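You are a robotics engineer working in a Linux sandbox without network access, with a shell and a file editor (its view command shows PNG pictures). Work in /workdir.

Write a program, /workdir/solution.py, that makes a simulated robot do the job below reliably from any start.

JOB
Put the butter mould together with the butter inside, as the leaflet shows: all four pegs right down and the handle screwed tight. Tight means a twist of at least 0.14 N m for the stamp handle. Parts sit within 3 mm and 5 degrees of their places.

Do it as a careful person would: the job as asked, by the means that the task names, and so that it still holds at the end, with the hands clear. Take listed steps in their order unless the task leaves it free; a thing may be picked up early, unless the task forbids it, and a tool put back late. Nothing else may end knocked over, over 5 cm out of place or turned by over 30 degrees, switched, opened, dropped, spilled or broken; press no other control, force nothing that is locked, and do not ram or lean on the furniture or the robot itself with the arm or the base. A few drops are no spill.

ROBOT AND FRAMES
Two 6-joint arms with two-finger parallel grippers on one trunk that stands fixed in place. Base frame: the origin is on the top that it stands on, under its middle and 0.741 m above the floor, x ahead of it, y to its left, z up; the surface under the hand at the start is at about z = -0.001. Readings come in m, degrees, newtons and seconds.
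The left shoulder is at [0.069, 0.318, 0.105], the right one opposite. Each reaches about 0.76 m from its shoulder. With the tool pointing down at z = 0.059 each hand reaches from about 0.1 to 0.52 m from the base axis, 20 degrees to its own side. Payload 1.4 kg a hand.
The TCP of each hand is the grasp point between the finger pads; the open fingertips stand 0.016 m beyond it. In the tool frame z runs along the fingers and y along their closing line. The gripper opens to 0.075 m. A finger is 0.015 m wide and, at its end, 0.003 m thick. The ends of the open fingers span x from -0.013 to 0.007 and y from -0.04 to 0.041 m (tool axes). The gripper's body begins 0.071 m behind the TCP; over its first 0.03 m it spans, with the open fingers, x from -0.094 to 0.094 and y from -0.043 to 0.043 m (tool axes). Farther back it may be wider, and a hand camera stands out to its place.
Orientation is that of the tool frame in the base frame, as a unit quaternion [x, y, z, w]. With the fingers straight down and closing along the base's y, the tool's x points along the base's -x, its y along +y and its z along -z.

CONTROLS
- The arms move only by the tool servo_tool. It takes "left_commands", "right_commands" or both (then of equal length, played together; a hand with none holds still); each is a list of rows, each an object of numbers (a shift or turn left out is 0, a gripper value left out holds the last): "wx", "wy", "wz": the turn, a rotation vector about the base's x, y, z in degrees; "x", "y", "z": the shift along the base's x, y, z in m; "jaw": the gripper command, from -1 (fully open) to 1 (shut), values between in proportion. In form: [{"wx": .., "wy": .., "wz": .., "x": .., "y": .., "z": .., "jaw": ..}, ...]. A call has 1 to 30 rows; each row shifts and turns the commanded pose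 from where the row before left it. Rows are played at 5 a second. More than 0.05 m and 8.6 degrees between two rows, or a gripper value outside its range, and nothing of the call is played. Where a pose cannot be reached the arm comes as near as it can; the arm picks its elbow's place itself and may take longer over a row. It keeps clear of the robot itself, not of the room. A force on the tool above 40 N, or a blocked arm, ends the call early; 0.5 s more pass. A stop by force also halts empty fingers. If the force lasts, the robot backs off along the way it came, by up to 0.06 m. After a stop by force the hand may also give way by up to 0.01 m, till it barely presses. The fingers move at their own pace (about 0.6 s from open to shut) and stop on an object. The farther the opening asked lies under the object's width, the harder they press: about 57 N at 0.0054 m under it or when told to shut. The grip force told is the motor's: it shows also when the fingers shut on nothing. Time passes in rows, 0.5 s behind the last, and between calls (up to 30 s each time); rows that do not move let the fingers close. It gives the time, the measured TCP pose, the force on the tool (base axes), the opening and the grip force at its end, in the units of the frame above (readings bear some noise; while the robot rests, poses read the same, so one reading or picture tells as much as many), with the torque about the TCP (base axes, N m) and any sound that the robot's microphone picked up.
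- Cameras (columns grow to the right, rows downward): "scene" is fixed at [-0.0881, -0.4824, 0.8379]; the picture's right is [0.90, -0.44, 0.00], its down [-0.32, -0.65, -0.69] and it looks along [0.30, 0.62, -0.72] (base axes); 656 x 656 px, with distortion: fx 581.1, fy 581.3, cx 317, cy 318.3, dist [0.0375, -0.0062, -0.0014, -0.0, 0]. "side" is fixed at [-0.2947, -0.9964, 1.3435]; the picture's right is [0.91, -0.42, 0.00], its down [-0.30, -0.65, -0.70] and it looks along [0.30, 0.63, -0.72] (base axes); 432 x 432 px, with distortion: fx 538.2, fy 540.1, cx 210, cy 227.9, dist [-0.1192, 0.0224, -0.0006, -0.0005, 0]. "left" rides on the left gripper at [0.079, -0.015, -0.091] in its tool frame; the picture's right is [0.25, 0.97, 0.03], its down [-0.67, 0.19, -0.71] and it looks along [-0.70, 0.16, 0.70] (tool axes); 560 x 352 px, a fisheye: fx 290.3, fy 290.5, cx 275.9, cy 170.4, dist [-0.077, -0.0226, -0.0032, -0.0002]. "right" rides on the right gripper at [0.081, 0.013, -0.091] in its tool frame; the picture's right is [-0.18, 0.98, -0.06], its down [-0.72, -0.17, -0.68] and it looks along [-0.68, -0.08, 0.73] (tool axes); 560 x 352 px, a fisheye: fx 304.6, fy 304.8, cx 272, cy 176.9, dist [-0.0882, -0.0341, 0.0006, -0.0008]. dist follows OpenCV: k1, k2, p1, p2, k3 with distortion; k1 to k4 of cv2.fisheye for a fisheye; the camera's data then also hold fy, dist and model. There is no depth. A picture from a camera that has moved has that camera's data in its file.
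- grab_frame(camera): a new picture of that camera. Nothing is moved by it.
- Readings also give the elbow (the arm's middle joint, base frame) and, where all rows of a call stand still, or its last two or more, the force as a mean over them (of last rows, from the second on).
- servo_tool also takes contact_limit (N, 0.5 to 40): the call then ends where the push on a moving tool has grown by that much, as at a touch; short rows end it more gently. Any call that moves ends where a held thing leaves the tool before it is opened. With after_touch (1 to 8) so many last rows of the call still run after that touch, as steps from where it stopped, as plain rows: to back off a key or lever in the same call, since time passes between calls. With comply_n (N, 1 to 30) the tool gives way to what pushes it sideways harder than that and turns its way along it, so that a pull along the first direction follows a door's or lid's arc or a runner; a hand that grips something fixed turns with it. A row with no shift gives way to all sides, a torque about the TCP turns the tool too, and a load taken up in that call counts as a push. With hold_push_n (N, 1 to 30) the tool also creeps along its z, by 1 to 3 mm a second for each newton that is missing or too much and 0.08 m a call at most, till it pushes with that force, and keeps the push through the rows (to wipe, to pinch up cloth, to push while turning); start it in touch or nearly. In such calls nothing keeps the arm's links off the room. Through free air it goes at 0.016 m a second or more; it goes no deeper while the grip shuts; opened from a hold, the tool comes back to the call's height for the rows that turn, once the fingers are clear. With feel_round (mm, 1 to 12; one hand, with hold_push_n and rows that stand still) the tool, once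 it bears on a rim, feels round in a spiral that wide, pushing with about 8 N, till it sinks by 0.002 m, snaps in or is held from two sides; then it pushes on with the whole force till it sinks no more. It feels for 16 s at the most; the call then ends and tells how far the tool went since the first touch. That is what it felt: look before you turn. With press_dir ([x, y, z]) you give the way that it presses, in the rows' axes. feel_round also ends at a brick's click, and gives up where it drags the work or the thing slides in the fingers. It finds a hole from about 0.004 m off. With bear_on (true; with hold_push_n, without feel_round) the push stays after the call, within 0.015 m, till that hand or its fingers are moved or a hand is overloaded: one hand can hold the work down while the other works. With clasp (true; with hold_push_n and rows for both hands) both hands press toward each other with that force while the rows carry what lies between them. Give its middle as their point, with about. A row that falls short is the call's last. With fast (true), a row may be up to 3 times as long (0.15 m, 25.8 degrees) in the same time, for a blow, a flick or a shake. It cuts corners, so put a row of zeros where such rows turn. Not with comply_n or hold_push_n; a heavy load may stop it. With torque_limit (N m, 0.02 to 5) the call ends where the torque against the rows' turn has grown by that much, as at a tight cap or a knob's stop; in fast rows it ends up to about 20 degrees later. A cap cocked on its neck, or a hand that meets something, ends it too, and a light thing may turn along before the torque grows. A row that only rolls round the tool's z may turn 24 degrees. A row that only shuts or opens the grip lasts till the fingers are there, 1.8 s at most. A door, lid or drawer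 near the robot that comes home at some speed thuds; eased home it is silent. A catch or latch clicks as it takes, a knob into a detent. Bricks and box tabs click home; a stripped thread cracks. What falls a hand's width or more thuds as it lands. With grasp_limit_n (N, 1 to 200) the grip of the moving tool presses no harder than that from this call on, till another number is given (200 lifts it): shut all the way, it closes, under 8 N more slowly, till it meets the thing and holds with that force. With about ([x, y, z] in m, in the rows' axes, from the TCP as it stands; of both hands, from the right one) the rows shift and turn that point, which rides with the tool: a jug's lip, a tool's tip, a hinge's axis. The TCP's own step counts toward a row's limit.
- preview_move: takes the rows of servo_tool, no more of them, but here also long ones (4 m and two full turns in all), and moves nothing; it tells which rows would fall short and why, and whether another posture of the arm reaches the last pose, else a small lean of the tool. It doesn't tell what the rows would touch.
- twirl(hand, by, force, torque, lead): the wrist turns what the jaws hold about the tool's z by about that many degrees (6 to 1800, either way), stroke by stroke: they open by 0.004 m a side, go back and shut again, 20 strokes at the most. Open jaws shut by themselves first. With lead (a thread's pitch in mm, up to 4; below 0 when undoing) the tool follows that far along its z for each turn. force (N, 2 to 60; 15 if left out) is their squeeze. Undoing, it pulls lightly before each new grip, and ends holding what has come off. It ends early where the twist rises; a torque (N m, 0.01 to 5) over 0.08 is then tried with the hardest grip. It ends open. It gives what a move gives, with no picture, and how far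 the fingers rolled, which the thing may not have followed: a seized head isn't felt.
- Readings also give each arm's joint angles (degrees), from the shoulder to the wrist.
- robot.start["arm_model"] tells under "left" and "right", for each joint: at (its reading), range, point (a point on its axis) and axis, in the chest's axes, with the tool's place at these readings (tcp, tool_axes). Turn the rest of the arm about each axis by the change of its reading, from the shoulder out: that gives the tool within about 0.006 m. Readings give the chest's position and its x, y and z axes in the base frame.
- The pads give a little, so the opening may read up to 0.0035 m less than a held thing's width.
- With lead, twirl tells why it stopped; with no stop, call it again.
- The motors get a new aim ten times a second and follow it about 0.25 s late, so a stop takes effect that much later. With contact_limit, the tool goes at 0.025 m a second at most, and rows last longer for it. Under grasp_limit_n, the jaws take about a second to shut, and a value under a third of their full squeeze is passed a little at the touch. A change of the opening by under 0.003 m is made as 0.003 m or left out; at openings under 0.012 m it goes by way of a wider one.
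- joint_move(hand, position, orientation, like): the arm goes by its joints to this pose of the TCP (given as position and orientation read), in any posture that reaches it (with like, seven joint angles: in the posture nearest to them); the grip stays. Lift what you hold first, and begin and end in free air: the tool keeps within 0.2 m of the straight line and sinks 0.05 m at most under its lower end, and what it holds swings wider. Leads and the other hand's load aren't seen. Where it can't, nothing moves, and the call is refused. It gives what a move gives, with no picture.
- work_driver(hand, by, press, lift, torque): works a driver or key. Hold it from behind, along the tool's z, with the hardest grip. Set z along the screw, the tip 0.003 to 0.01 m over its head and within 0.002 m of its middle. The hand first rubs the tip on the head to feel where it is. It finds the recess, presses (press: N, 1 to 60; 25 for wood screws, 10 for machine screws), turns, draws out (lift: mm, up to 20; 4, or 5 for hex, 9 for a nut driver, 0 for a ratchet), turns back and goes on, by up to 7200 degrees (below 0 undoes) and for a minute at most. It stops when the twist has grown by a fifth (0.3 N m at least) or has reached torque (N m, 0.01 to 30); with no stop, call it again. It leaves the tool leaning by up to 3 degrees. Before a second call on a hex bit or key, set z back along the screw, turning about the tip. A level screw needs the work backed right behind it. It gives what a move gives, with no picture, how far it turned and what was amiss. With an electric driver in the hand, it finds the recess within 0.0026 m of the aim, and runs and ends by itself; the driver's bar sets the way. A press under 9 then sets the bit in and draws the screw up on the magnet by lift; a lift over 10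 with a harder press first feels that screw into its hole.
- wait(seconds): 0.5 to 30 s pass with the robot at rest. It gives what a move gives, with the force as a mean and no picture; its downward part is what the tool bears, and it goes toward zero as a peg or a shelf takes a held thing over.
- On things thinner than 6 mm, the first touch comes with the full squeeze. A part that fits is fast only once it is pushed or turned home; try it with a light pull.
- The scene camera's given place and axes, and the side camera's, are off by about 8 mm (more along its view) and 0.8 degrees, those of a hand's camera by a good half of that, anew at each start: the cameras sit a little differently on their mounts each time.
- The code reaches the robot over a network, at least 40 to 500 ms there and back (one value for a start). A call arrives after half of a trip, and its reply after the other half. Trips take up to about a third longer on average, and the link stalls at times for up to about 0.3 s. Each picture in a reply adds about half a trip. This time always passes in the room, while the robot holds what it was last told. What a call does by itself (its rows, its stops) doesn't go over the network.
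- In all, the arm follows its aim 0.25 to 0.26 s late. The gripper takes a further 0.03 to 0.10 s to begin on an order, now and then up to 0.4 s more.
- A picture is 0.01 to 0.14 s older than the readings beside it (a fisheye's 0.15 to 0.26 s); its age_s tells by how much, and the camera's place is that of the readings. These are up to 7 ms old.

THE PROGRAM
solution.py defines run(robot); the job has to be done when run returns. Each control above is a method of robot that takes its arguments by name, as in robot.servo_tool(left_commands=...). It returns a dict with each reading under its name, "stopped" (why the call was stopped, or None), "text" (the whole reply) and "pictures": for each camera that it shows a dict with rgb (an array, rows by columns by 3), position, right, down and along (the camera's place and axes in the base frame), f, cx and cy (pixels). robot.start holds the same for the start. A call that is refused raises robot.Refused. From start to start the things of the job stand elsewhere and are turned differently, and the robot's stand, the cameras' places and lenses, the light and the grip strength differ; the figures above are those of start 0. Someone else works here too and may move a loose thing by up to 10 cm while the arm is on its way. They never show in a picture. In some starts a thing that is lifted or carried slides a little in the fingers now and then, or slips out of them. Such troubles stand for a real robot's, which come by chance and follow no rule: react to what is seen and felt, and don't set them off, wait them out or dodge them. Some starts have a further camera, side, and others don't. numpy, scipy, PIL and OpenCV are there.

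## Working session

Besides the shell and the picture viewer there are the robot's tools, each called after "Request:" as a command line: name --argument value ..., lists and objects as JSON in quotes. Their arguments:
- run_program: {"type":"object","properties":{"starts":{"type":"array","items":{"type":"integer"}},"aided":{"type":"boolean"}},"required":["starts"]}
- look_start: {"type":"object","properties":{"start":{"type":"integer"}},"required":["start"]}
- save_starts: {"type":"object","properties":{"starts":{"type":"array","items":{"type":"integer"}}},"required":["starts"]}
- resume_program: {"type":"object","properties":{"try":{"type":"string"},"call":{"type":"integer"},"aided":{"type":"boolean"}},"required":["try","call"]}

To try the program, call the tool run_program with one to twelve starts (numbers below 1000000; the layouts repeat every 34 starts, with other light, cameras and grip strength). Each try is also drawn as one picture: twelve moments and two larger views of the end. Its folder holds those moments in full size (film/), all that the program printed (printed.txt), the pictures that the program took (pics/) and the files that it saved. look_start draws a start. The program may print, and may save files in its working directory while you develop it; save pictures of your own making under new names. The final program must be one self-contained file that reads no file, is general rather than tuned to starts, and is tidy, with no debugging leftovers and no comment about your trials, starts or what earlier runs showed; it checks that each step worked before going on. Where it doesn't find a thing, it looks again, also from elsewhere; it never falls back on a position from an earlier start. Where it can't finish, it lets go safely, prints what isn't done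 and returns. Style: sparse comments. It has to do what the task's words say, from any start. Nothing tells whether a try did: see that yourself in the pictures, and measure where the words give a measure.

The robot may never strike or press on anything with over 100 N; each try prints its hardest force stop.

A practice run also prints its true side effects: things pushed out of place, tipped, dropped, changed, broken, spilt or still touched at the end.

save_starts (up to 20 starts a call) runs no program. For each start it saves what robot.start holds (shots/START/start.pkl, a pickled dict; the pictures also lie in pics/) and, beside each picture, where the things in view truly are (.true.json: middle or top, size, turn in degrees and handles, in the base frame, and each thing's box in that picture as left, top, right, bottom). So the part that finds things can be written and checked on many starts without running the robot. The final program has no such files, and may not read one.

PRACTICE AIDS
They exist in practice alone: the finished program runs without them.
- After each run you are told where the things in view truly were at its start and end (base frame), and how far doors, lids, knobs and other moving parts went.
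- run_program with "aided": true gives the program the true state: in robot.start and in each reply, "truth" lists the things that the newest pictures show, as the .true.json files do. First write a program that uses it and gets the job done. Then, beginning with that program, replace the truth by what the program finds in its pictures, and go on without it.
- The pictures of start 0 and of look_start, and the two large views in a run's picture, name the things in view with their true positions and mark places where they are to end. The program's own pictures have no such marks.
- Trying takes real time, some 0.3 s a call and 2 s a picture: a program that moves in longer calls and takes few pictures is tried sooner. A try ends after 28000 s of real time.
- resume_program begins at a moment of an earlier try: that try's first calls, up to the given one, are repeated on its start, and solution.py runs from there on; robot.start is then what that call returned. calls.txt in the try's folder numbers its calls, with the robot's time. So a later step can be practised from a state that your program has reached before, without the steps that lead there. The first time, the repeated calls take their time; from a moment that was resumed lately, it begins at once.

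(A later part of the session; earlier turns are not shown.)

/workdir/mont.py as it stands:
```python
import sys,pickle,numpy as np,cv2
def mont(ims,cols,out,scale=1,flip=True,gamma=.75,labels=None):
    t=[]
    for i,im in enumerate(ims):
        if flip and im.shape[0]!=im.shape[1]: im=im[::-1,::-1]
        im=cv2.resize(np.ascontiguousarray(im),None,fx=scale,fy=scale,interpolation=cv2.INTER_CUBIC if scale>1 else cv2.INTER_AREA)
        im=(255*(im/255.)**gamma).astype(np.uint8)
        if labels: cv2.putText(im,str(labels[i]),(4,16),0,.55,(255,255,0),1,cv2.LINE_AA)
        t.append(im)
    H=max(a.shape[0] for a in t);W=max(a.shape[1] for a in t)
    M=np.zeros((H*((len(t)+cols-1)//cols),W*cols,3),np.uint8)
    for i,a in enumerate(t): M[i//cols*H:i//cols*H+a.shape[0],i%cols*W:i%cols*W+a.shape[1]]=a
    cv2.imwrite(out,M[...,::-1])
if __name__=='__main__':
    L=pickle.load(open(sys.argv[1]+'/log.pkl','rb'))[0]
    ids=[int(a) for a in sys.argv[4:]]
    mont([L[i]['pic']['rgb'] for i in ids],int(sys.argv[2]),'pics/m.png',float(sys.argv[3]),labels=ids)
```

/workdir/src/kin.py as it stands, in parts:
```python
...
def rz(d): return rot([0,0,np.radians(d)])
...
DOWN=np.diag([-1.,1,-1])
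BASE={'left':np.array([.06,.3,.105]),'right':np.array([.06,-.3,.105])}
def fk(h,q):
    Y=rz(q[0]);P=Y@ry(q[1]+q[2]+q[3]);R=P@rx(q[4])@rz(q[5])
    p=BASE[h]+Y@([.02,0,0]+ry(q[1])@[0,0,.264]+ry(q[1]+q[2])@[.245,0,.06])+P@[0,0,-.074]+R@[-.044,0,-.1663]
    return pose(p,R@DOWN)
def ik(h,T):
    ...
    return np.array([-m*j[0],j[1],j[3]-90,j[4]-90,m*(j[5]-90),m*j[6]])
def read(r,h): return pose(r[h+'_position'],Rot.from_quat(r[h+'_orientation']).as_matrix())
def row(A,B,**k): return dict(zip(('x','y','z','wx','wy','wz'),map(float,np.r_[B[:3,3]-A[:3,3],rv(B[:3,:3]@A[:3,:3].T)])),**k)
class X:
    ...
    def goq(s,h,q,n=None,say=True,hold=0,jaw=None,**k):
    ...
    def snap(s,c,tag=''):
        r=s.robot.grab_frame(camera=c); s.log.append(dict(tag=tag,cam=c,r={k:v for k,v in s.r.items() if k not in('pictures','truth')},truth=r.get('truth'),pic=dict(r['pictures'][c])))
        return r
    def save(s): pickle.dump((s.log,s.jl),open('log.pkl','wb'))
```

View /workdir/pics/m.png

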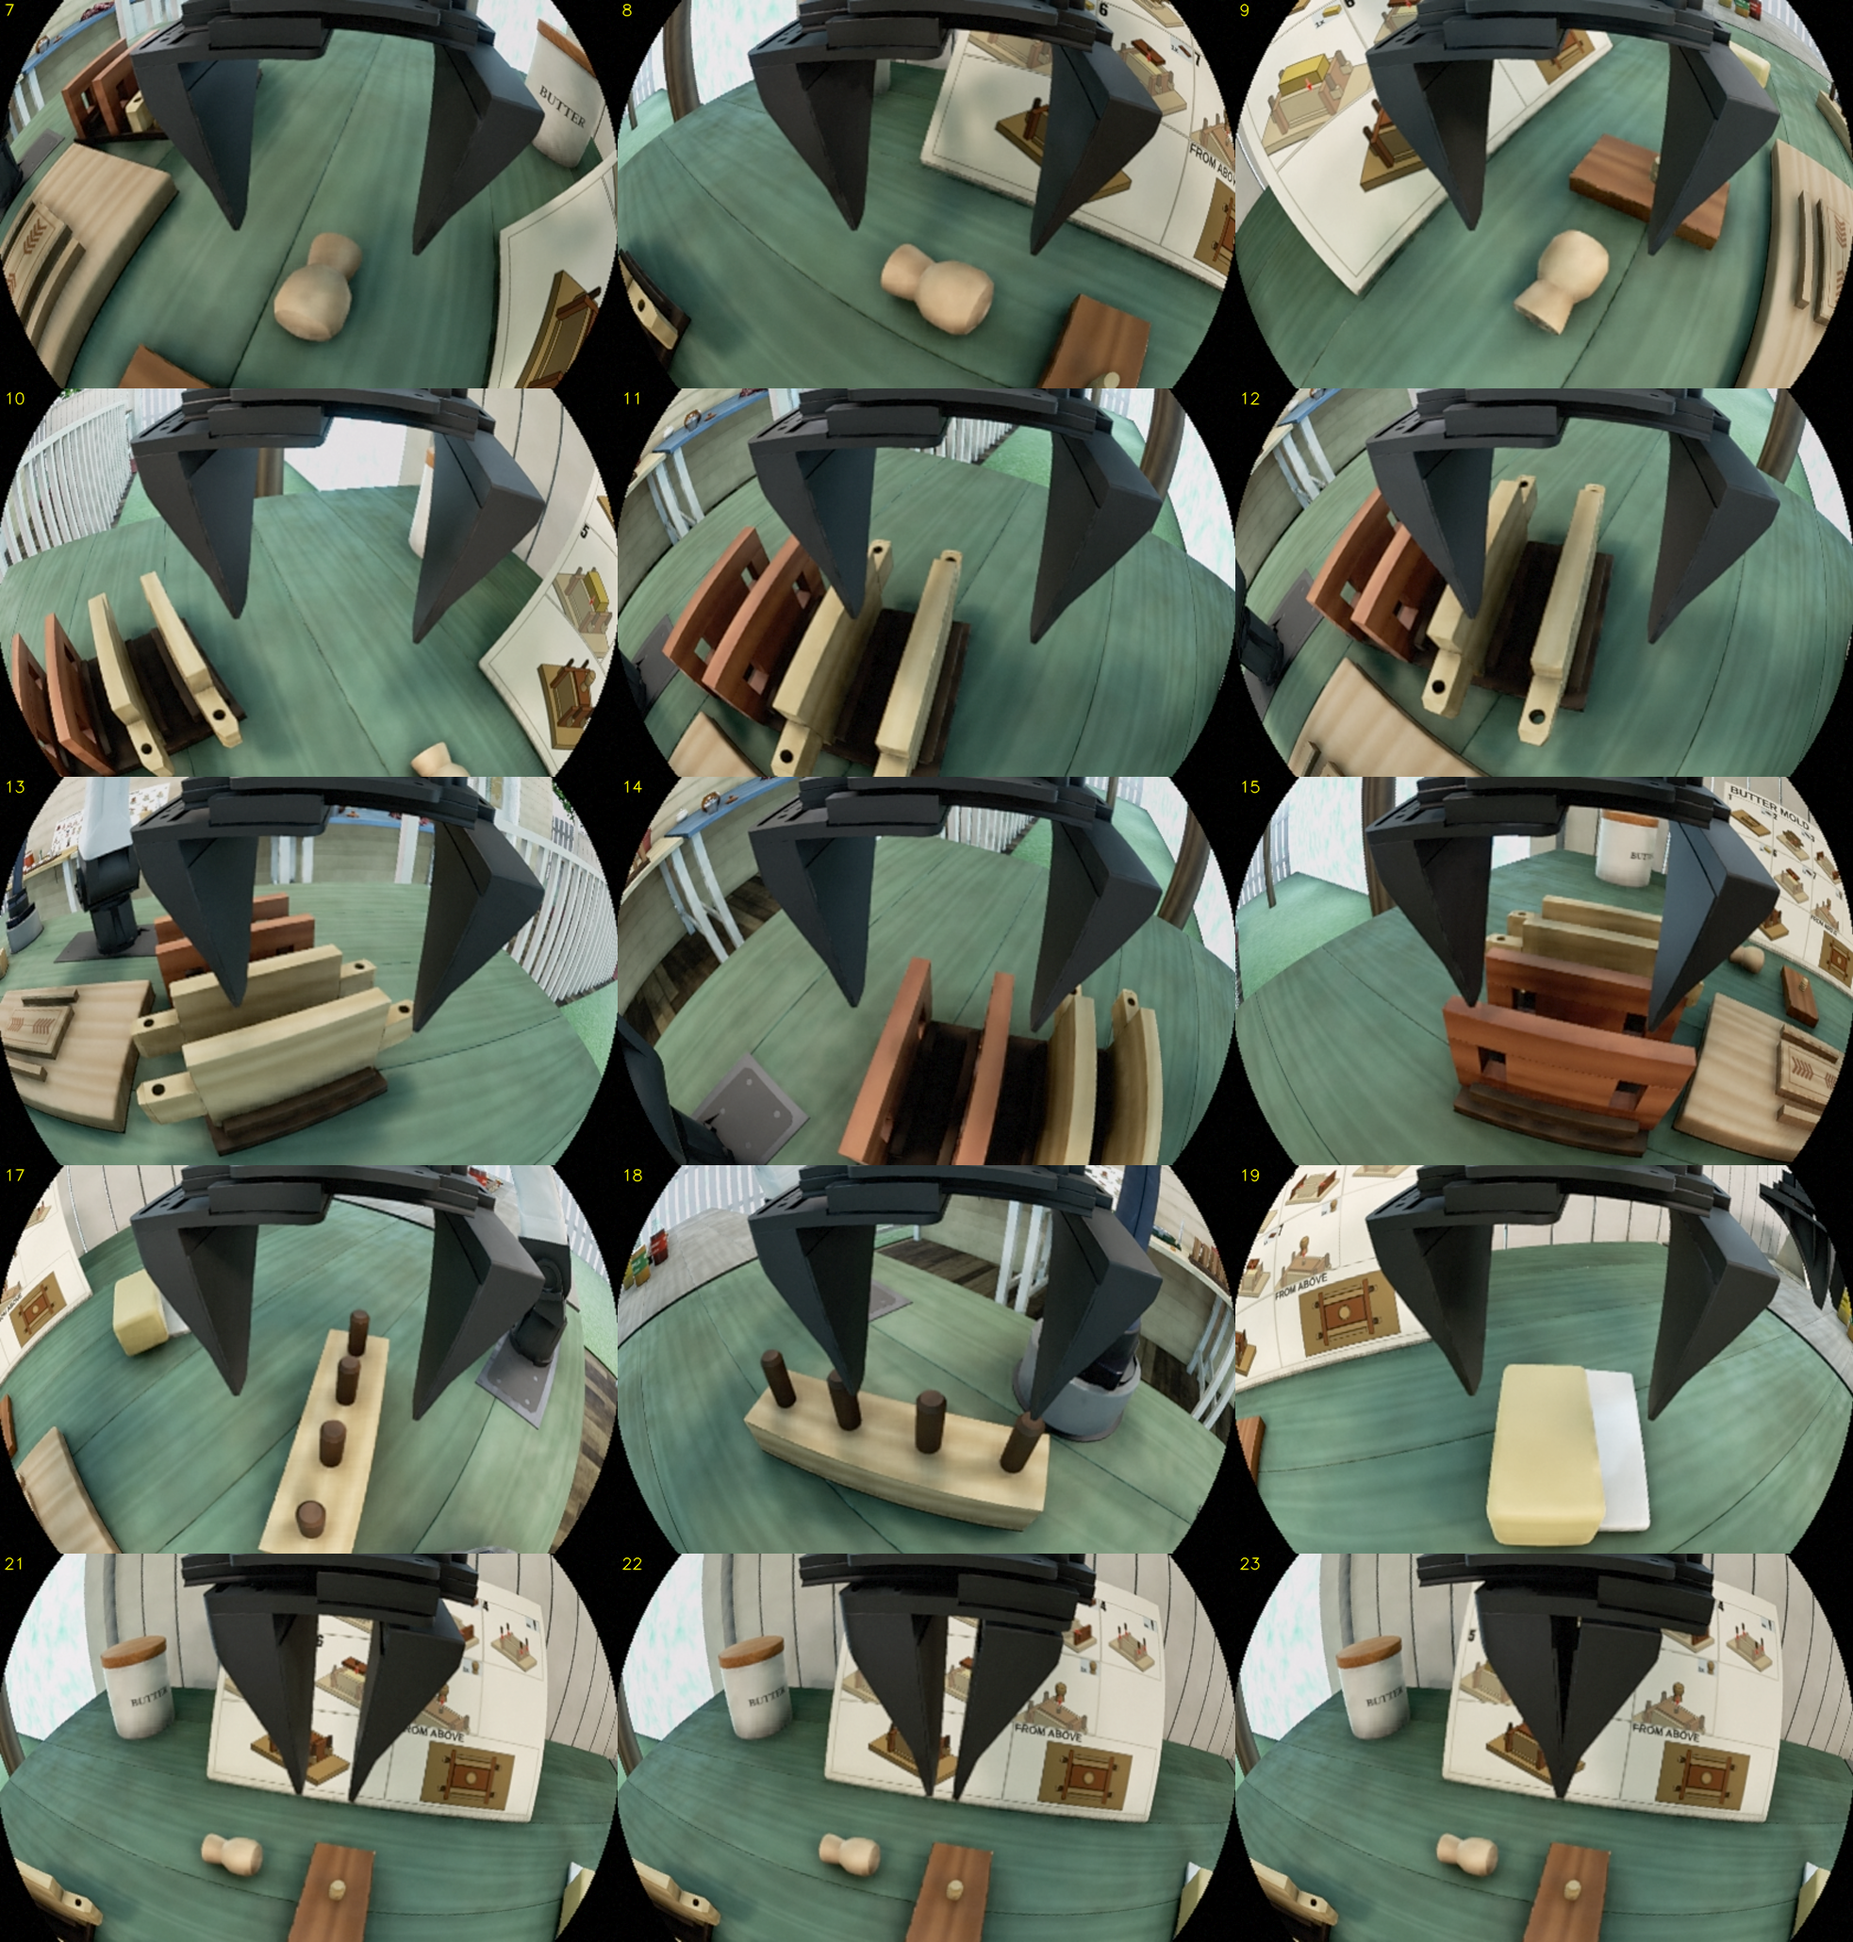

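```bash
cd /workdir
cat > src/a_geom.py <<'E'
"""Assembles the butter mould. Lengths are in mm and angles in degrees unless named otherwise."""
import itertools

import cv2
import numpy as np
from scipy.optimize import least_squares
from scipy.spatial import ConvexHull
from scipy.spatial.transform import Rotation

X, Y, Z = np.eye(3)
RAD = np.pi / 180
HANDS = ("left", "right")


# ---------------------------------------------------------------- geometry

def rot(v):
    return cv2.Rodrigues(np.asarray(v, float) * RAD)[0]


def rotvec(R):
    return Rotation.from_matrix(R).as_rotvec() / RAD


def pose(p=(0, 0, 0), R=None):
    T = np.eye(4)
    T[:3, 3] = p
    if R is not None:
        T[:3, :3] = R
    return T


def turn(v):
    return pose(R=rot(v))


def flat(x, y, z, yaw):
    return pose((x, y, z), rot(Z * yaw))


def inv(T):
    return pose(-T[:3, 3] @ T[:3, :3], T[:3, :3].T)


def apply(T, points):
    return np.asarray(points, float) @ T[:3, :3].T + T[:3, 3]


def twist(d):
    return pose(d[:3], rot(d[3:]))


def offset(A, B):
    """Shift and turn that lead from pose A to pose B, in the axes of A."""
    D = inv(A) @ B
    return np.r_[D[:3, 3], rotvec(D[:3, :3])]


def norm(v):
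    return np.linalg.norm(v, axis=-1)


def unit(v):
    return v / np.maximum(norm(v), 1e-12)[..., None]


def heading(v):
    return np.arctan2(v[1], v[0]) / RAD


def angle(a, b):
    return np.arccos(np.clip(unit(a) @ unit(b), -1, 1)) / RAD


class Solid:
    """Convex hull of some points, with its face planes and its edges."""

    def __init__(self, points, paint=None):
        self.points = points = np.asarray(points, float)
        self.paint = paint
        hull = ConvexHull(points)
        self.planes = np.unique(hull.equations.round(6), axis=0)
        ends, sides = [], []
        for i, around in enumerate(hull.neighbors):
            for k, j in enumerate(around):
                if i < j and hull.equations[i, :3] @ hull.equations[j, :3] < 1 - 1e-7:
                    ends.append(np.delete(hull.simplices[i], k))
                    sides.append(hull.equations[[i, j], :3])
        self.ends, self.sides = np.array(ends), np.array(sides)
        self.centre = (points.min(0) + points.max(0)) / 2
        self.radius = norm(points - self.centre).max()

    def distance(self, points):
        return (points @ self.planes[:, :3].T + self.planes[:, 3]).max(-1)

    def hides(self, eye, points, grow):
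        rays = points - eye
        hidden = norm(np.cross(unit(rays), self.centre - eye)) < self.radius + max(grow, 0)
        if hidden.any():
            slope = rays[hidden] @ self.planes[:, :3].T + 1e-12
            t = (grow - self.planes[:, :3] @ eye - self.planes[:, 3]) / slope
            enter = np.where(slope < 0, t, 0).max(1).clip(0)
            hidden[hidden] = enter < np.where(slope > 0, t, 1).min(1).clip(None, 1)
        return hidden


def box(x, y, z, paint=None):
    x, y = [(-a, a) if np.isscalar(a) else a for a in (x, y)]
    return Solid(list(itertools.product(x, y, z)), paint)


def ring(radius, z, x=0, count=24):
    a = np.arange(count) * 2 * np.pi / count
    return np.c_[x + radius * np.cos(a), radius * np.sin(a), np.full(count, z)]


def lathe(profile, paint=None):
    return Solid(np.vstack([ring(r, z) for r, z in profile]), paint)


class Shape:
    """A rigid thing: convex solids, and marks (closed outlines drawn on upward faces)."""

    def __init__(self, solids, marks=()):
        self.solids = solids
        self.ends = np.vstack([s.points[s.ends] for s in solids]
                              + [np.stack([m, np.roll(m, 1, 0)], 1) for m in marks])
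        self.sides = np.vstack([s.sides for s in solids] + [np.tile(Z, (len(m), 2, 1)) for m in marks])
        bend = (self.sides[:, 0] * self.sides[:, 1]).sum(1)
        self.mark = bend > 1 - 1e-9
        self.sharp = (bend < 0.5) | self.mark
        self.points = np.vstack([s.points for s in solids])
        self.centre = (self.points.min(0) + self.points.max(0)) / 2
        self.radius = norm(self.points - self.centre).max()

    def distance(self, points):
        return np.min([s.distance(points) for s in self.solids], 0)

    def hides(self, eye, points, grow):
        return np.any([s.hides(eye, points, grow) for s in self.solids], 0)

    def edges(self, eye, step):
        """Points on the edges seen from eye, step radians apart: place, normal, whether on an outline."""
        a, b = self.ends[:, 0], self.ends[:, 1]
        front = np.einsum("eki,ei->ek", self.sides, eye - a) > 0
        outline = front[:, 0] != front[:, 1]
        span = norm(unit(a - eye) - unit(b - eye)) * (outline | front[:, 0] & self.sharp)
        total = np.cumsum(span)
        at = np.arange(step / 2, total[-1], step)
        e = np.searchsorted(total, at)
        points = b[e] + (a - b)[e] * ((total[e] - at) / span[e])[:, None]
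        u, v = self.sides[e, 0], self.sides[e, 1]
        normals = unit(np.cross(points - eye, (b - a)[e]))
        normals *= np.where((normals * (u + v)).sum(1) < 0, -1, 1)[:, None]
        past = unit(u - v) * 0.3
        seam = np.minimum(self.distance(points + past), self.distance(points - past)) < -0.01
        keep = ~seam & ~self.hides(eye, points, -0.05)
        return points[keep], normals[keep], outline[e][keep], e[keep]


class Picture:
    def __init__(self, data):
        self.rgb = np.asarray(data["rgb"], np.uint8)
        axes = Rotation.from_matrix(np.c_[data["right"], data["down"], data["along"]]).as_matrix()
        self.pose = pose(np.asarray(data["position"]) * 1000, axes)
        self.f = data["f"]
        self.scale = np.array([data["f"], data.get("fy", data["f"])])
        self.middle = np.array([data["cx"], data["cy"]])
        self.dist = np.asarray(data.get("dist", np.zeros(5)), float)
        self.fisheye = data.get("model") == "fisheye"
        self.log = np.log(cv2.GaussianBlur(self.rgb.astype(np.float32), (0, 0), 0.6) + 25)

    def project(self, points):
        """Pixels of points in the camera's axes, and which of them lie in the picture."""
        x, y, z = np.moveaxis(points, -1, 0)
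        r = np.hypot(x, y) + 1e-9
        theta = np.arctan2(r, z)
        k = self.dist
        if self.fisheye:
            s = theta * np.polyval([*k[::-1], 1], theta ** 2) / r
            u, v = x * s, y * s
        else:
            x, y = x / np.maximum(z, 1e-6), y / np.maximum(z, 1e-6)
            r2 = np.minimum(x * x + y * y, 4)
            s = 1 + r2 * (k[0] + r2 * (k[1] + r2 * k[4]))
            u = x * s + 2 * k[2] * x * y + k[3] * (r2 + 2 * x * x)
            v = y * s + 2 * k[3] * x * y + k[2] * (r2 + 2 * y * y)
        uv = np.stack([u, v], -1) * self.scale + self.middle
        size = np.array(self.rgb.shape[1::-1])
        return uv, (theta < 1.0) & (uv > 1).all(-1) & (uv < size - 2).all(-1)

    def sample(self, image, points):
        uv, inside = self.project(points)
        values = cv2.remap(image, uv.astype(np.float32), None, cv2.INTER_LINEAR, borderMode=cv2.BORDER_REPLICATE)
        return values, inside
E
cat > dev.py <<'E'
import pickle,sys,os,glob,json
exec(open('/workdir/src/a_geom.py').read())
from mont import mont
np.set_printoptions(precision=2,suppress=True,linewidth=170)
def rays(pic,uv):
    K=np.array([[pic.scale[0],0,pic.middle[0]],[0,pic.scale[1],pic.middle[1]],[0,0,1]])
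    uv=np.asarray(uv,float).reshape(-1,1,2)
    p=(cv2.fisheye.undistortPoints(uv,K,pic.dist) if pic.fisheye else cv2.undistortPoints(uv,K,pic.dist))[:,0]
    return unit(np.c_[p,np.ones(len(p))])
def rectify(pic,T,xr,yr,res):
    "T: plane pose in camera"
    xs=np.arange(xr[0],xr[1],res);ys=np.arange(yr[1],yr[0],-res)
    G=np.stack([*np.meshgrid(xs,ys),np.zeros((len(ys),len(xs)))],-1)
    uv,ok=pic.project(apply(T,G))
    return cv2.remap(pic.rgb,uv.astype(np.float32),None,cv2.INTER_CUBIC)
def ticks(im,xr,yr,res,step=5):
    im=im.copy()
    for x in range(int(np.ceil(xr[0]/step))*step,int(xr[1]),step):
        for y in range(int(np.ceil(yr[0]/step))*step,int(yr[1]),step):
            u,v=int(round((x-xr[0])/res)),int(round((yr[1]-y)/res))
            cv2.circle(im,(u,v),1,(0,255,255) if x%(2*step)==0 and y%(2*step)==0 else (0,90,255),-1)
            if x%(2*step)==0: cv2.putText(im,str(x),(u-8,10),0,.35,(255,255,255))
            if y%(2*step)==0: cv2.putText(im,str(y),(0,v+4),0,.35,(255,255,255))
    return im
def readT(r,h): return pose(np.array(r[h+'_position'])*1000,Rotation.from_quat(r[h+'_orientation']).as_matrix())
E
cat > t1.py <<'E'
from dev import *
L=pickle.load(open('runs/006_start18/log.pkl','rb'))[0]
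# black circle radius
for s in (0,1,2,3,4,5):
  d=pickle.load(open(f'shots/{s}/start.pkl','rb'))
  for h in HANDS:
    p=Picture(d['pictures'][h]);M=inv(readT(d,h))@p.pose
    th=np.arange(.8,1.5,.01);ph=np.radians(np.r_[20:34:2,146:160:2,200:214:2,326:340:2])
    P=np.stack([np.sin(th)[:,None]*np.cos(ph),np.sin(th)[:,None]*np.sin(ph),np.cos(th)[:,None]+0*ph],-1)
    v,_=p.sample(p.rgb,P);m=np.median(v.max(-1),1);i=np.argmax(m<10)
    print(s,h,M[:3,3],M[:3,0],M[:3,2],p.f,p.middle,th[i].round(2),norm(p.project(P[i,0])[0]-p.middle).round())
ims=[]
for s in (1,2,3,5):
  d=pickle.load(open(f'shots/{s}/start.pkl','rb'))
  ims+=[d['pictures']['right']['rgb']]
mont(ims,2,'pics/m.png',1.7,gamma=.55)
E
python3 t1.py
```

```text
0 left [ 78.74 -15.24 -90.26] [0.25 0.97 0.03] [-0.7   0.16  0.7 ] 290.3 [275.9 170.4] 1.13 281.0
0 right [ 80.67  12.1  -90.88] [-0.18  0.98 -0.06] [-0.68 -0.08  0.73] 304.6 [272.  176.9] 1.14 287.0
1 left [ 80.84 -13.15 -92.89] [0.19 0.98 0.04] [-0.69  0.1   0.72] 283.1 [268.7 178.7] 1.13 282.0
1 right [ 80.05  12.28 -93.53] [-0.17  0.98  0.11] [-0.63 -0.2   0.75] 294.7 [276.9 172.3] 1.14 291.0
2 left [ 84.3  -21.25 -95.29] [0.25 0.97 0.03] [-0.65  0.15  0.74] 283.3 [276.9 173. ] 1.13 282.0
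2 right [ 85.06  16.15 -95.56] [-0.24  0.97 -0.03] [-0.61 -0.12  0.79] 279.2 [286.5 179.4] 1.13 282.0
3 left [ 75.04 -11.49 -90.32] [ 0.16  0.98 -0.09] [-0.65  0.18  0.74] 279.0 [289.2 178.6] 1.14 283.0
3 right [ 85.    12.73 -93.87] [-0.22  0.97 -0.07] [-0.7  -0.11  0.7 ] 281.4 [267.  169.1] 1.14 284.0
4 left [ 76.77 -18.31 -94.06] [ 0.21  0.98 -0.05] [-0.69  0.18  0.7 ] 317.8 [278.5 178.8] 1.15 282.0
4 right [ 81.07  17.26 -92.19] [-0.25  0.97 -0.01] [-0.67 -0.17  0.72] 281.7 [279.3 183.8] 1.13 292.0
5 left [ 86.97 -17.73 -95.2 ] [0.24 0.97 0.07] [-0.61  0.09  0.79] 286.3 [281.3 179.8] 1.14 283.0
5 right [ 81.13  18.03 -90.72] [-0.25  0.97 -0.08] [-0.67 -0.11  0.73] 276.9 [280.1 176.2] 1.13 282.0
```

View /workdir/pics/m.png

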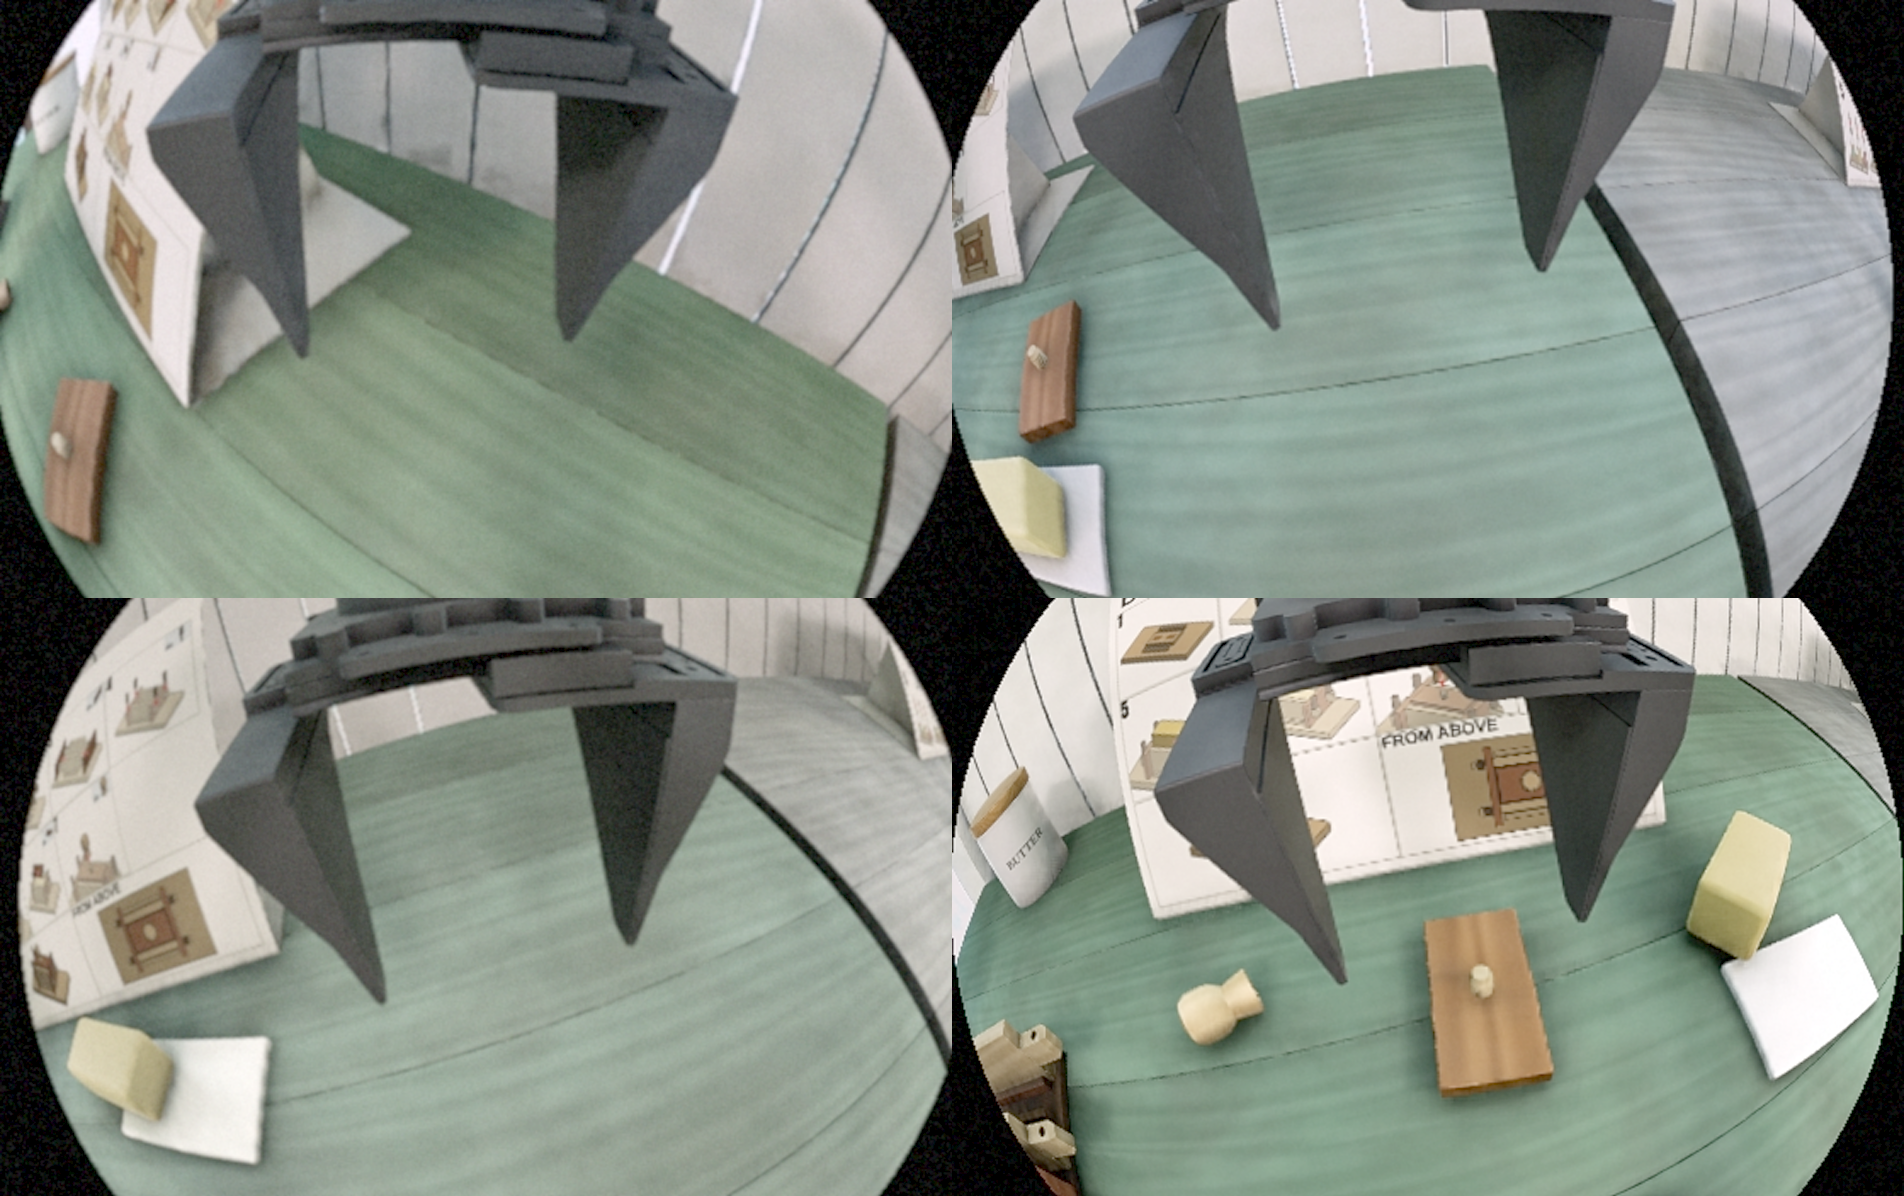

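```bash
cd /workdir && cat src/kin.py > solution.py; cat >> solution.py <<'E'
LO=np.array([-100,-60,-70,-170,-80,-115]);HI=np.array([100,100,82,-4,80,115])
def run(robot):
    x=X(robot);rng=np.random.default_rng(1)
    def board():
        for c in('scene','side'):
            for t in robot.grab_frame(camera=c)['truth']:
                if t['name']=='mould board': return np.array(t['centre'])
    park={'left':np.array([50,-25,0,-5,0,0.]),'right':np.array([-50,-25,0,-5,0,0.])}
    for h in BASE:
        x.goq(h,np.r_[x.q[h][0],0,-10,-10,0,x.q[h][5]],say=False)
        x.goq(h,park[h],say=False)
    x.snap('scene','park')
    B=board()
    for h in BASE:
        m=1 if h=='left' else -1
        for yaw in (70,35,0,-35):
            x.goq(h,np.array([yaw*m,-10,-15,-5,30*m,-90*m]),say=False,hold=2);x.snap(h,'survey')
        for j in (-.3,.4,.85,-1):
            x.goq(h,x.q[h],say=False,jaw=j);x.snap(h,'jaw')
        n=0;poses=[]
        for k in range(3000):
            R=rot(np.radians([*rng.uniform(-35,35,2),0]))@rz(rng.uniform(-180,180))@DOWN
            d=rng.uniform(.19,.27)
            p=B+[*rng.uniform(-.03,.03,2),0]-R@(np.array([.08,0,-.092])+d*np.array([-.47,0,.88]))
            T=pose(p,R);q=ik(h,T)
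            if (q<LO).any() or (q>HI).any() or p[2]<.11 or p[0]<.16 or p[0]>.5 or (R@[.09,0,-.1]+p)[0]<.14 or abs(q[0])>65: continue
            poses.append(q)
            if len(poses)==22: break
        poses.sort(key=lambda q:q[5]+rng.uniform(-40,40))
        for q in poses:
            mid=(q+x.q[h])/2
            if fk(h,mid)[2,3]<.115: mid[1]-=8;x.goq(h,mid,say=False)
            x.goq(h,q,say=False,hold=3);x.r=robot.wait(seconds=.5);x.snap(h,'cal')
        x.goq(h,park[h],say=False)
    x.save()
E
```

```text
(no output)
```

Request:
run_program --starts '[3,9,10,22,26,27]' --aided true

```text
start 3: the program crashed; ended at 209 s after 180 calls; force stops 0; side effects: none; picture: runs/007_start3/film.png
truly, at the start (base frame, m): mould board middle [0.235, 0.113, 0.011], turned -9.0 degrees; long side middle [0.252, 0.448, 0.038], turned 101.0 degrees; long side middle [0.303, 0.458, 0.038], turned 101.0 degrees; end piece middle [0.149, 0.428, 0.038], turned 101.0 degrees; end piece middle [0.201, 0.438, 0.038], turned 101.0 degrees; peg middle [0.207, -0.13, 0.036], turned 180.0 degrees; peg middle [0.203, -0.176, 0.036], turned -95.0 degrees; peg middle [0.2, -0.222, 0.036], turned -34.0 degrees; peg middle [0.197, -0.268, 0.036], turned -98.0 degrees; butter block middle [0.464, -0.011, 0.026], turned -109.0 degrees; butter stamp middle [0.485, 0.355, 0.012], turned 62.0 degrees; stamp handle middle [0.431, 0.199, 0.012], turned -86.0 degrees; peg holder middle [0.202, -0.199, 0.014], turned -94.0 degrees; slotted holder middle [0.226, 0.443, 0.007], turned -79.0 degrees; butter tile middle [0.448, -0.071, 0.0], turned -102.0 degrees; leaflet middle [0.651, 0.049, 0.129], turned -93.0 degrees
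truly, at the end (base frame, m): mould board middle [0.235, 0.113, 0.011], turned -9.0 degrees; long side middle [0.252, 0.448, 0.038], turned 101.0 degrees; long side middle [0.303, 0.458, 0.038], turned 101.0 degrees; end piece middle [0.149, 0.428, 0.038], turned 101.0 degrees; end piece middle [0.201, 0.438, 0.038], turned 101.0 degrees; peg middle [0.207, -0.13, 0.036], turned 180.0 degrees; peg middle [0.203, -0.176, 0.036], turned -95.0 degrees; peg middle [0.2, -0.222, 0.036], turned -34.0 degrees; peg middle [0.197, -0.268, 0.036], turned -98.0 degrees; butter block middle [0.464, -0.011, 0.026], turned -109.0 degrees; butter stamp middle [0.485, 0.355, 0.012], turned 62.0 degrees; stamp handle middle [0.431, 0.199, 0.012], turned -86.0 degrees; butter tile middle [0.448, -0.071, 0.0], turned -102.0 degrees; slotted holder middle [0.226, 0.443, 0.007], turned -79.0 degrees; peg holder middle [0.202, -0.199, 0.014], turned -94.0 degrees; leaflet middle [0.651, 0.049, 0.129], turned -93.0 degrees
Traceback (most recent call last):
  File "solution.py", line 81, in run
    x.goq(h,park[h],say=False)
    ~~~~~^^^^^^^^^^^^^^^^^^^^^
  File "solution.py", line 39, in goq
    for i in range(0,len(rows),30): s.r=s.robot.servo_tool(**{h+'_commands':rows[i:i+30]},**k)
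                                        ~~~~~~~~~~~~~~~~~~^^^^^^^^^^^^^^^^^^^^^^^^^^^^^^^^^^^^
Refused: row 10 steps farther than a row can; nothing moved

start 9: the program crashed; ended at 207 s after 176 calls; force stops 0; side effects: none; picture: runs/007_start9/film.png
truly, at the start (base frame, m): mould board middle [0.237, 0.043, 0.012], turned 94.0 degrees; long side middle [0.289, 0.319, 0.039], turned 66.0 degrees; long side middle [0.336, 0.297, 0.039], turned 66.0 degrees; end piece middle [0.194, 0.361, 0.039], turned 66.0 degrees; end piece middle [0.241, 0.34, 0.039], turned 66.0 degrees; peg middle [0.167, -0.152, 0.037], turned 55.0 degrees; peg middle [0.172, -0.197, 0.037], turned 19.0 degrees; peg middle [0.178, -0.243, 0.037], turned 48.0 degrees; peg middle [0.183, -0.289, 0.037], turned -94.0 degrees; butter block middle [0.437, 0.104, 0.019], turned 116.0 degrees; butter stamp middle [0.455, -0.173, 0.019], turned -164.0 degrees; stamp handle middle [0.499, 0.19, 0.013], turned -102.0 degrees; butter tile middle [0.415, -0.25, 0.001], turned 106.0 degrees; slotted holder middle [0.265, 0.329, 0.008], turned -114.0 degrees; peg holder middle [0.175, -0.22, 0.015], turned -83.0 degrees; lid middle [0.702, 0.446, 0.123], turned -28.0 degrees
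truly, at the end (base frame, m): mould board middle [0.237, 0.043, 0.012], turned 94.0 degrees; long side middle [0.289, 0.319, 0.039], turned 66.0 degrees; long side middle [0.336, 0.297, 0.039], turned 66.0 degrees; end piece middle [0.194, 0.361, 0.039], turned 66.0 degrees; end piece middle [0.241, 0.34, 0.039], turned 66.0 degrees; peg middle [0.167, -0.152, 0.037], turned 55.0 degrees; peg middle [0.172, -0.197, 0.037], turned 19.0 degrees; peg middle [0.178, -0.243, 0.037], turned 48.0 degrees; peg middle [0.183, -0.289, 0.037], turned -94.0 degrees; butter block middle [0.437, 0.104, 0.019], turned 116.0 degrees; butter stamp middle [0.455, -0.173, 0.019], turned -164.0 degrees; stamp handle middle [0.499, 0.19, 0.013], turned -102.0 degrees; peg holder middle [0.175, -0.22, 0.015], turned -83.0 degrees; slotted holder middle [0.265, 0.329, 0.008], turned -114.0 degrees; butter tile middle [0.415, -0.25, 0.001], turned 106.0 degrees; leaflet middle [0.698, -0.05, 0.13], turned -77.0 degrees
Traceback (most recent call last):
  File "solution.py", line 81, in run
    x.goq(h,park[h],say=False)
    ~~~~~^^^^^^^^^^^^^^^^^^^^^
  File "solution.py", line 39, in goq
    for i in range(0,len(rows),30): s.r=s.robot.servo_tool(**{h+'_commands':rows[i:i+30]},**k)
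                                        ~~~~~~~~~~~~~~~~~~^^^^^^^^^^^^^^^^^^^^^^^^^^^^^^^^^^^^
Refused: row 1 steps farther than a row can; nothing moved

start 10: the program ran to its end; ended at 214 s after 177 calls; force stops 0; side effects: none; picture: runs/007_start10/film.png
truly, at the start (base frame, m): mould board middle [0.242, -0.095, 0.005], turned -45.0 degrees; long side middle [0.201, 0.193, 0.032], turned 133.0 degrees; long side middle [0.239, 0.228, 0.032], turned 133.0 degrees; end piece middle [0.125, 0.122, 0.032], turned 133.0 degrees; end piece middle [0.163, 0.157, 0.032], turned 133.0 degrees; peg middle [0.324, -0.342, 0.03], turned -103.0 degrees; peg middle [0.365, -0.363, 0.03], turned -51.0 degrees; peg middle [0.406, -0.383, 0.03], turned 136.0 degrees; peg middle [0.447, -0.404, 0.03], turned -170.0 degrees; butter block middle [0.525, -0.164, 0.02], turned 38.0 degrees; butter stamp middle [0.454, 0.019, 0.006], turned 91.0 degrees; stamp handle middle [0.405, 0.105, 0.006], turned -22.0 degrees; peg holder middle [0.385, -0.373, 0.008], turned -27.0 degrees; leaflet middle [0.584, 0.166, 0.123], turned -53.0 degrees; butter tile middle [0.543, -0.219, -0.006], turned -43.0 degrees; slotted holder middle [0.182, 0.175, 0.001], turned -47.0 degrees
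truly, at the end (base frame, m): mould board middle [0.242, -0.095, 0.005], turned -45.0 degrees; long side middle [0.201, 0.193, 0.032], turned 133.0 degrees; long side middle [0.239, 0.228, 0.032], turned 133.0 degrees; end piece middle [0.125, 0.122, 0.032], turned 133.0 degrees; end piece middle [0.163, 0.157, 0.032], turned 133.0 degrees; peg middle [0.324, -0.342, 0.03], turned -103.0 degrees; peg middle [0.365, -0.363, 0.03], turned -51.0 degrees; peg middle [0.406, -0.383, 0.03], turned 136.0 degrees; peg middle [0.447, -0.404, 0.03], turned -170.0 degrees; butter block middle [0.525, -0.164, 0.02], turned 38.0 degrees; butter stamp middle [0.454, 0.019, 0.006], turned 91.0 degrees; stamp handle middle [0.405, 0.105, 0.006], turned -22.0 degrees; lid middle [0.404, 0.472, 0.116], turned -48.0 degrees; stoneware jar middle [0.404, 0.472, 0.051], turned -48.0 degrees; peg holder middle [0.385, -0.373, 0.008], turned -27.0 degrees; slotted holder middle [0.182, 0.175, 0.001], turned -47.0 degrees

start 22: the program crashed; ended at 204 s after 177 calls; force stops 0; side effects: none; picture: runs/007_start22/film.png
truly, at the start (base frame, m): mould board middle [0.181, 0.092, 0.013], turned 87.0 degrees; long side middle [0.341, 0.347, 0.04], turned 99.0 degrees; long side middle [0.392, 0.355, 0.04], turned 99.0 degrees; end piece middle [0.238, 0.331, 0.04], turned 99.0 degrees; end piece middle [0.29, 0.339, 0.04], turned 99.0 degrees; peg middle [0.26, -0.139, 0.038], turned 62.0 degrees; peg middle [0.232, -0.175, 0.038], turned -3.0 degrees; peg middle [0.203, -0.21, 0.038], turned -175.0 degrees; peg middle [0.174, -0.246, 0.038], turned -98.0 degrees; butter block middle [0.298, -0.347, 0.02], turned -164.0 degrees; butter stamp middle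 [0.399, 0.007, 0.014], turned -65.0 degrees; stamp handle middle [0.446, 0.225, 0.014], turned -141.0 degrees; slotted holder middle [0.315, 0.343, 0.009], turned -81.0 degrees; butter tile middle [0.348, -0.213, 0.002], turned -93.0 degrees; peg holder middle [0.217, -0.192, 0.016], turned -129.0 degrees; leaflet middle [0.696, 0.06, 0.131], turned -102.0 degrees
truly, at the end (base frame, m): mould board middle [0.237, 0.065, 0.013], turned 88.0 degrees; long side middle [0.341, 0.347, 0.04], turned 99.0 degrees; long side middle [0.392, 0.355, 0.04], turned 99.0 degrees; end piece middle [0.238, 0.331, 0.04], turned 99.0 degrees; end piece middle [0.29, 0.339, 0.04], turned 99.0 degrees; peg middle [0.26, -0.139, 0.038], turned 62.0 degrees; peg middle [0.232, -0.175, 0.038], turned -3.0 degrees; peg middle [0.203, -0.21, 0.038], turned -175.0 degrees; peg middle [0.174, -0.246, 0.038], turned -98.0 degrees; butter block middle [0.298, -0.347, 0.02], turned -164.0 degrees; butter stamp middle [0.399, 0.007, 0.014], turned -65.0 degrees; stamp handle middle [0.446, 0.225, 0.014], turned -141.0 degrees; peg holder middle [0.217, -0.192, 0.016], turned -129.0 degrees; butter tile middle [0.348, -0.213, 0.002], turned -93.0 degrees; slotted holder middle [0.315, 0.343, 0.009], turned -81.0 degrees
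Traceback (most recent call last):
  File "solution.py", line 81, in run
    x.goq(h,park[h],say=False)
    ~~~~~^^^^^^^^^^^^^^^^^^^^^
  File "solution.py", line 39, in goq
    for i in range(0,len(rows),30): s.r=s.robot.servo_tool(**{h+'_commands':rows[i:i+30]},**k)
                                        ~~~~~~~~~~~~~~~~~~^^^^^^^^^^^^^^^^^^^^^^^^^^^^^^^^^^^^
Refused: row 1 steps farther than a row can; nothing moved

start 26: the program ran to its end; ended at 220 s after 177 calls; force stops 0; side effects: none; picture: runs/007_start26/film.png
truly, at the start (base frame, m): mould board middle [0.281, 0.042, 0.013], turned 99.0 degrees; long side middle [0.319, 0.354, 0.04], turned 129.0 degrees; long side middle [0.36, 0.386, 0.04], turned 129.0 degrees; end piece middle [0.238, 0.289, 0.04], turned 129.0 degrees; end piece middle [0.279, 0.321, 0.04], turned 129.0 degrees; peg middle [0.147, -0.143, 0.038], turned 159.0 degrees; peg middle [0.146, -0.189, 0.038], turned -164.0 degrees; peg middle [0.145, -0.235, 0.038], turned -57.0 degrees; peg middle [0.144, -0.281, 0.038], turned -42.0 degrees; butter block middle [0.396, -0.198, 0.028], turned 23.0 degrees; butter stamp middle [0.494, -0.045, 0.014], turned -47.0 degrees; stamp handle middle [0.432, 0.137, 0.014], turned -91.0 degrees; butter tile middle [0.364, -0.247, 0.002], turned -93.0 degrees; slotted holder middle [0.299, 0.337, 0.009], turned -51.0 degrees; peg holder middle [0.146, -0.212, 0.016], turned -91.0 degrees; leaflet middle [0.685, 0.111, 0.131], turned -87.0 degrees
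truly, at the end (base frame, m): mould board middle [0.281, 0.042, 0.013], turned 99.0 degrees; long side middle [0.319, 0.354, 0.04], turned 129.0 degrees; long side middle [0.36, 0.386, 0.04], turned 129.0 degrees; end piece middle [0.238, 0.289, 0.04], turned 129.0 degrees; end piece middle [0.279, 0.321, 0.04], turned 129.0 degrees; peg middle [0.147, -0.143, 0.038], turned 159.0 degrees; peg middle [0.146, -0.189, 0.038], turned -164.0 degrees; peg middle [0.145, -0.235, 0.038], turned -57.0 degrees; peg middle [0.144, -0.281, 0.038], turned -42.0 degrees; butter block middle [0.396, -0.198, 0.028], turned 23.0 degrees; butter stamp middle [0.494, -0.045, 0.014], turned -47.0 degrees; stamp handle middle [0.432, 0.137, 0.014], turned -91.0 degrees; slotted holder middle [0.299, 0.337, 0.009], turned -51.0 degrees; peg holder middle [0.146, -0.212, 0.016], turned -91.0 degrees; butter tile middle [0.364, -0.247, 0.002], turned -93.0 degrees

start 27: the program ran to its end; ended at 225 s after 179 calls; force stops 0; side effects: none; picture: runs/007_start27/film.png
truly, at the start (base frame, m): mould board middle [0.283, -0.109, 0.006], turned -121.0 degrees; long side middle [0.353, 0.175, 0.033], turned 62.0 degrees; long side middle [0.399, 0.15, 0.033], turned 62.0 degrees; end piece middle [0.262, 0.225, 0.033], turned 62.0 degrees; end piece middle [0.308, 0.2, 0.033], turned -117.0 degrees; peg middle [0.171, -0.328, 0.031], turned 117.0 degrees; peg middle [0.189, -0.37, 0.031], turned 70.0 degrees; peg middle [0.207, -0.413, 0.031], turned -139.0 degrees; peg middle [0.224, -0.455, 0.031], turned 170.0 degrees; butter block middle [0.506, -0.437, 0.013], turned 100.0 degrees; butter stamp middle [0.466, -0.203, 0.007], turned 90.0 degrees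; stamp handle middle [0.484, -0.042, 0.007], turned -2.0 degrees; slotted holder middle [0.331, 0.187, 0.002], turned -118.0 degrees; peg holder middle [0.198, -0.392, 0.009], turned -67.0 degrees; butter tile middle [0.394, -0.347, -0.005], turned -63.0 degrees; stoneware jar middle [0.731, 0.374, 0.052], turned -124.0 degrees
truly, at the end (base frame, m): mould board middle [0.283, -0.109, 0.006], turned -121.0 degrees; long side middle [0.353, 0.175, 0.033], turned 62.0 degrees; long side middle [0.399, 0.15, 0.033], turned 62.0 degrees; end piece middle [0.262, 0.225, 0.033], turned 62.0 degrees; end piece middle [0.308, 0.2, 0.033], turned -117.0 degrees; peg middle [0.171, -0.328, 0.031], turned 117.0 degrees; peg middle [0.189, -0.37, 0.031], turned 70.0 degrees; peg middle [0.207, -0.413, 0.031], turned -139.0 degrees; peg middle [0.224, -0.455, 0.031], turned 170.0 degrees; butter block middle [0.506, -0.437, 0.013], turned 100.0 degrees; butter stamp middle [0.466, -0.203, 0.007], turned 90.0 degrees; stamp handle middle [0.484, -0.042, 0.007], turned -2.0 degrees; peg holder middle [0.198, -0.392, 0.009], turned -67.0 degrees; butter tile middle [0.394, -0.347, -0.005], turned -63.0 degrees; slotted holder middle [0.331, 0.187, 0.002], turned -118.0 degrees
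```

```bash
ls /workdir/runs
```

```text
003_start4
004_start18
005_start18
006_start18
007_start10
007_start22
007_start26
007_start27
007_start3
007_start9
```

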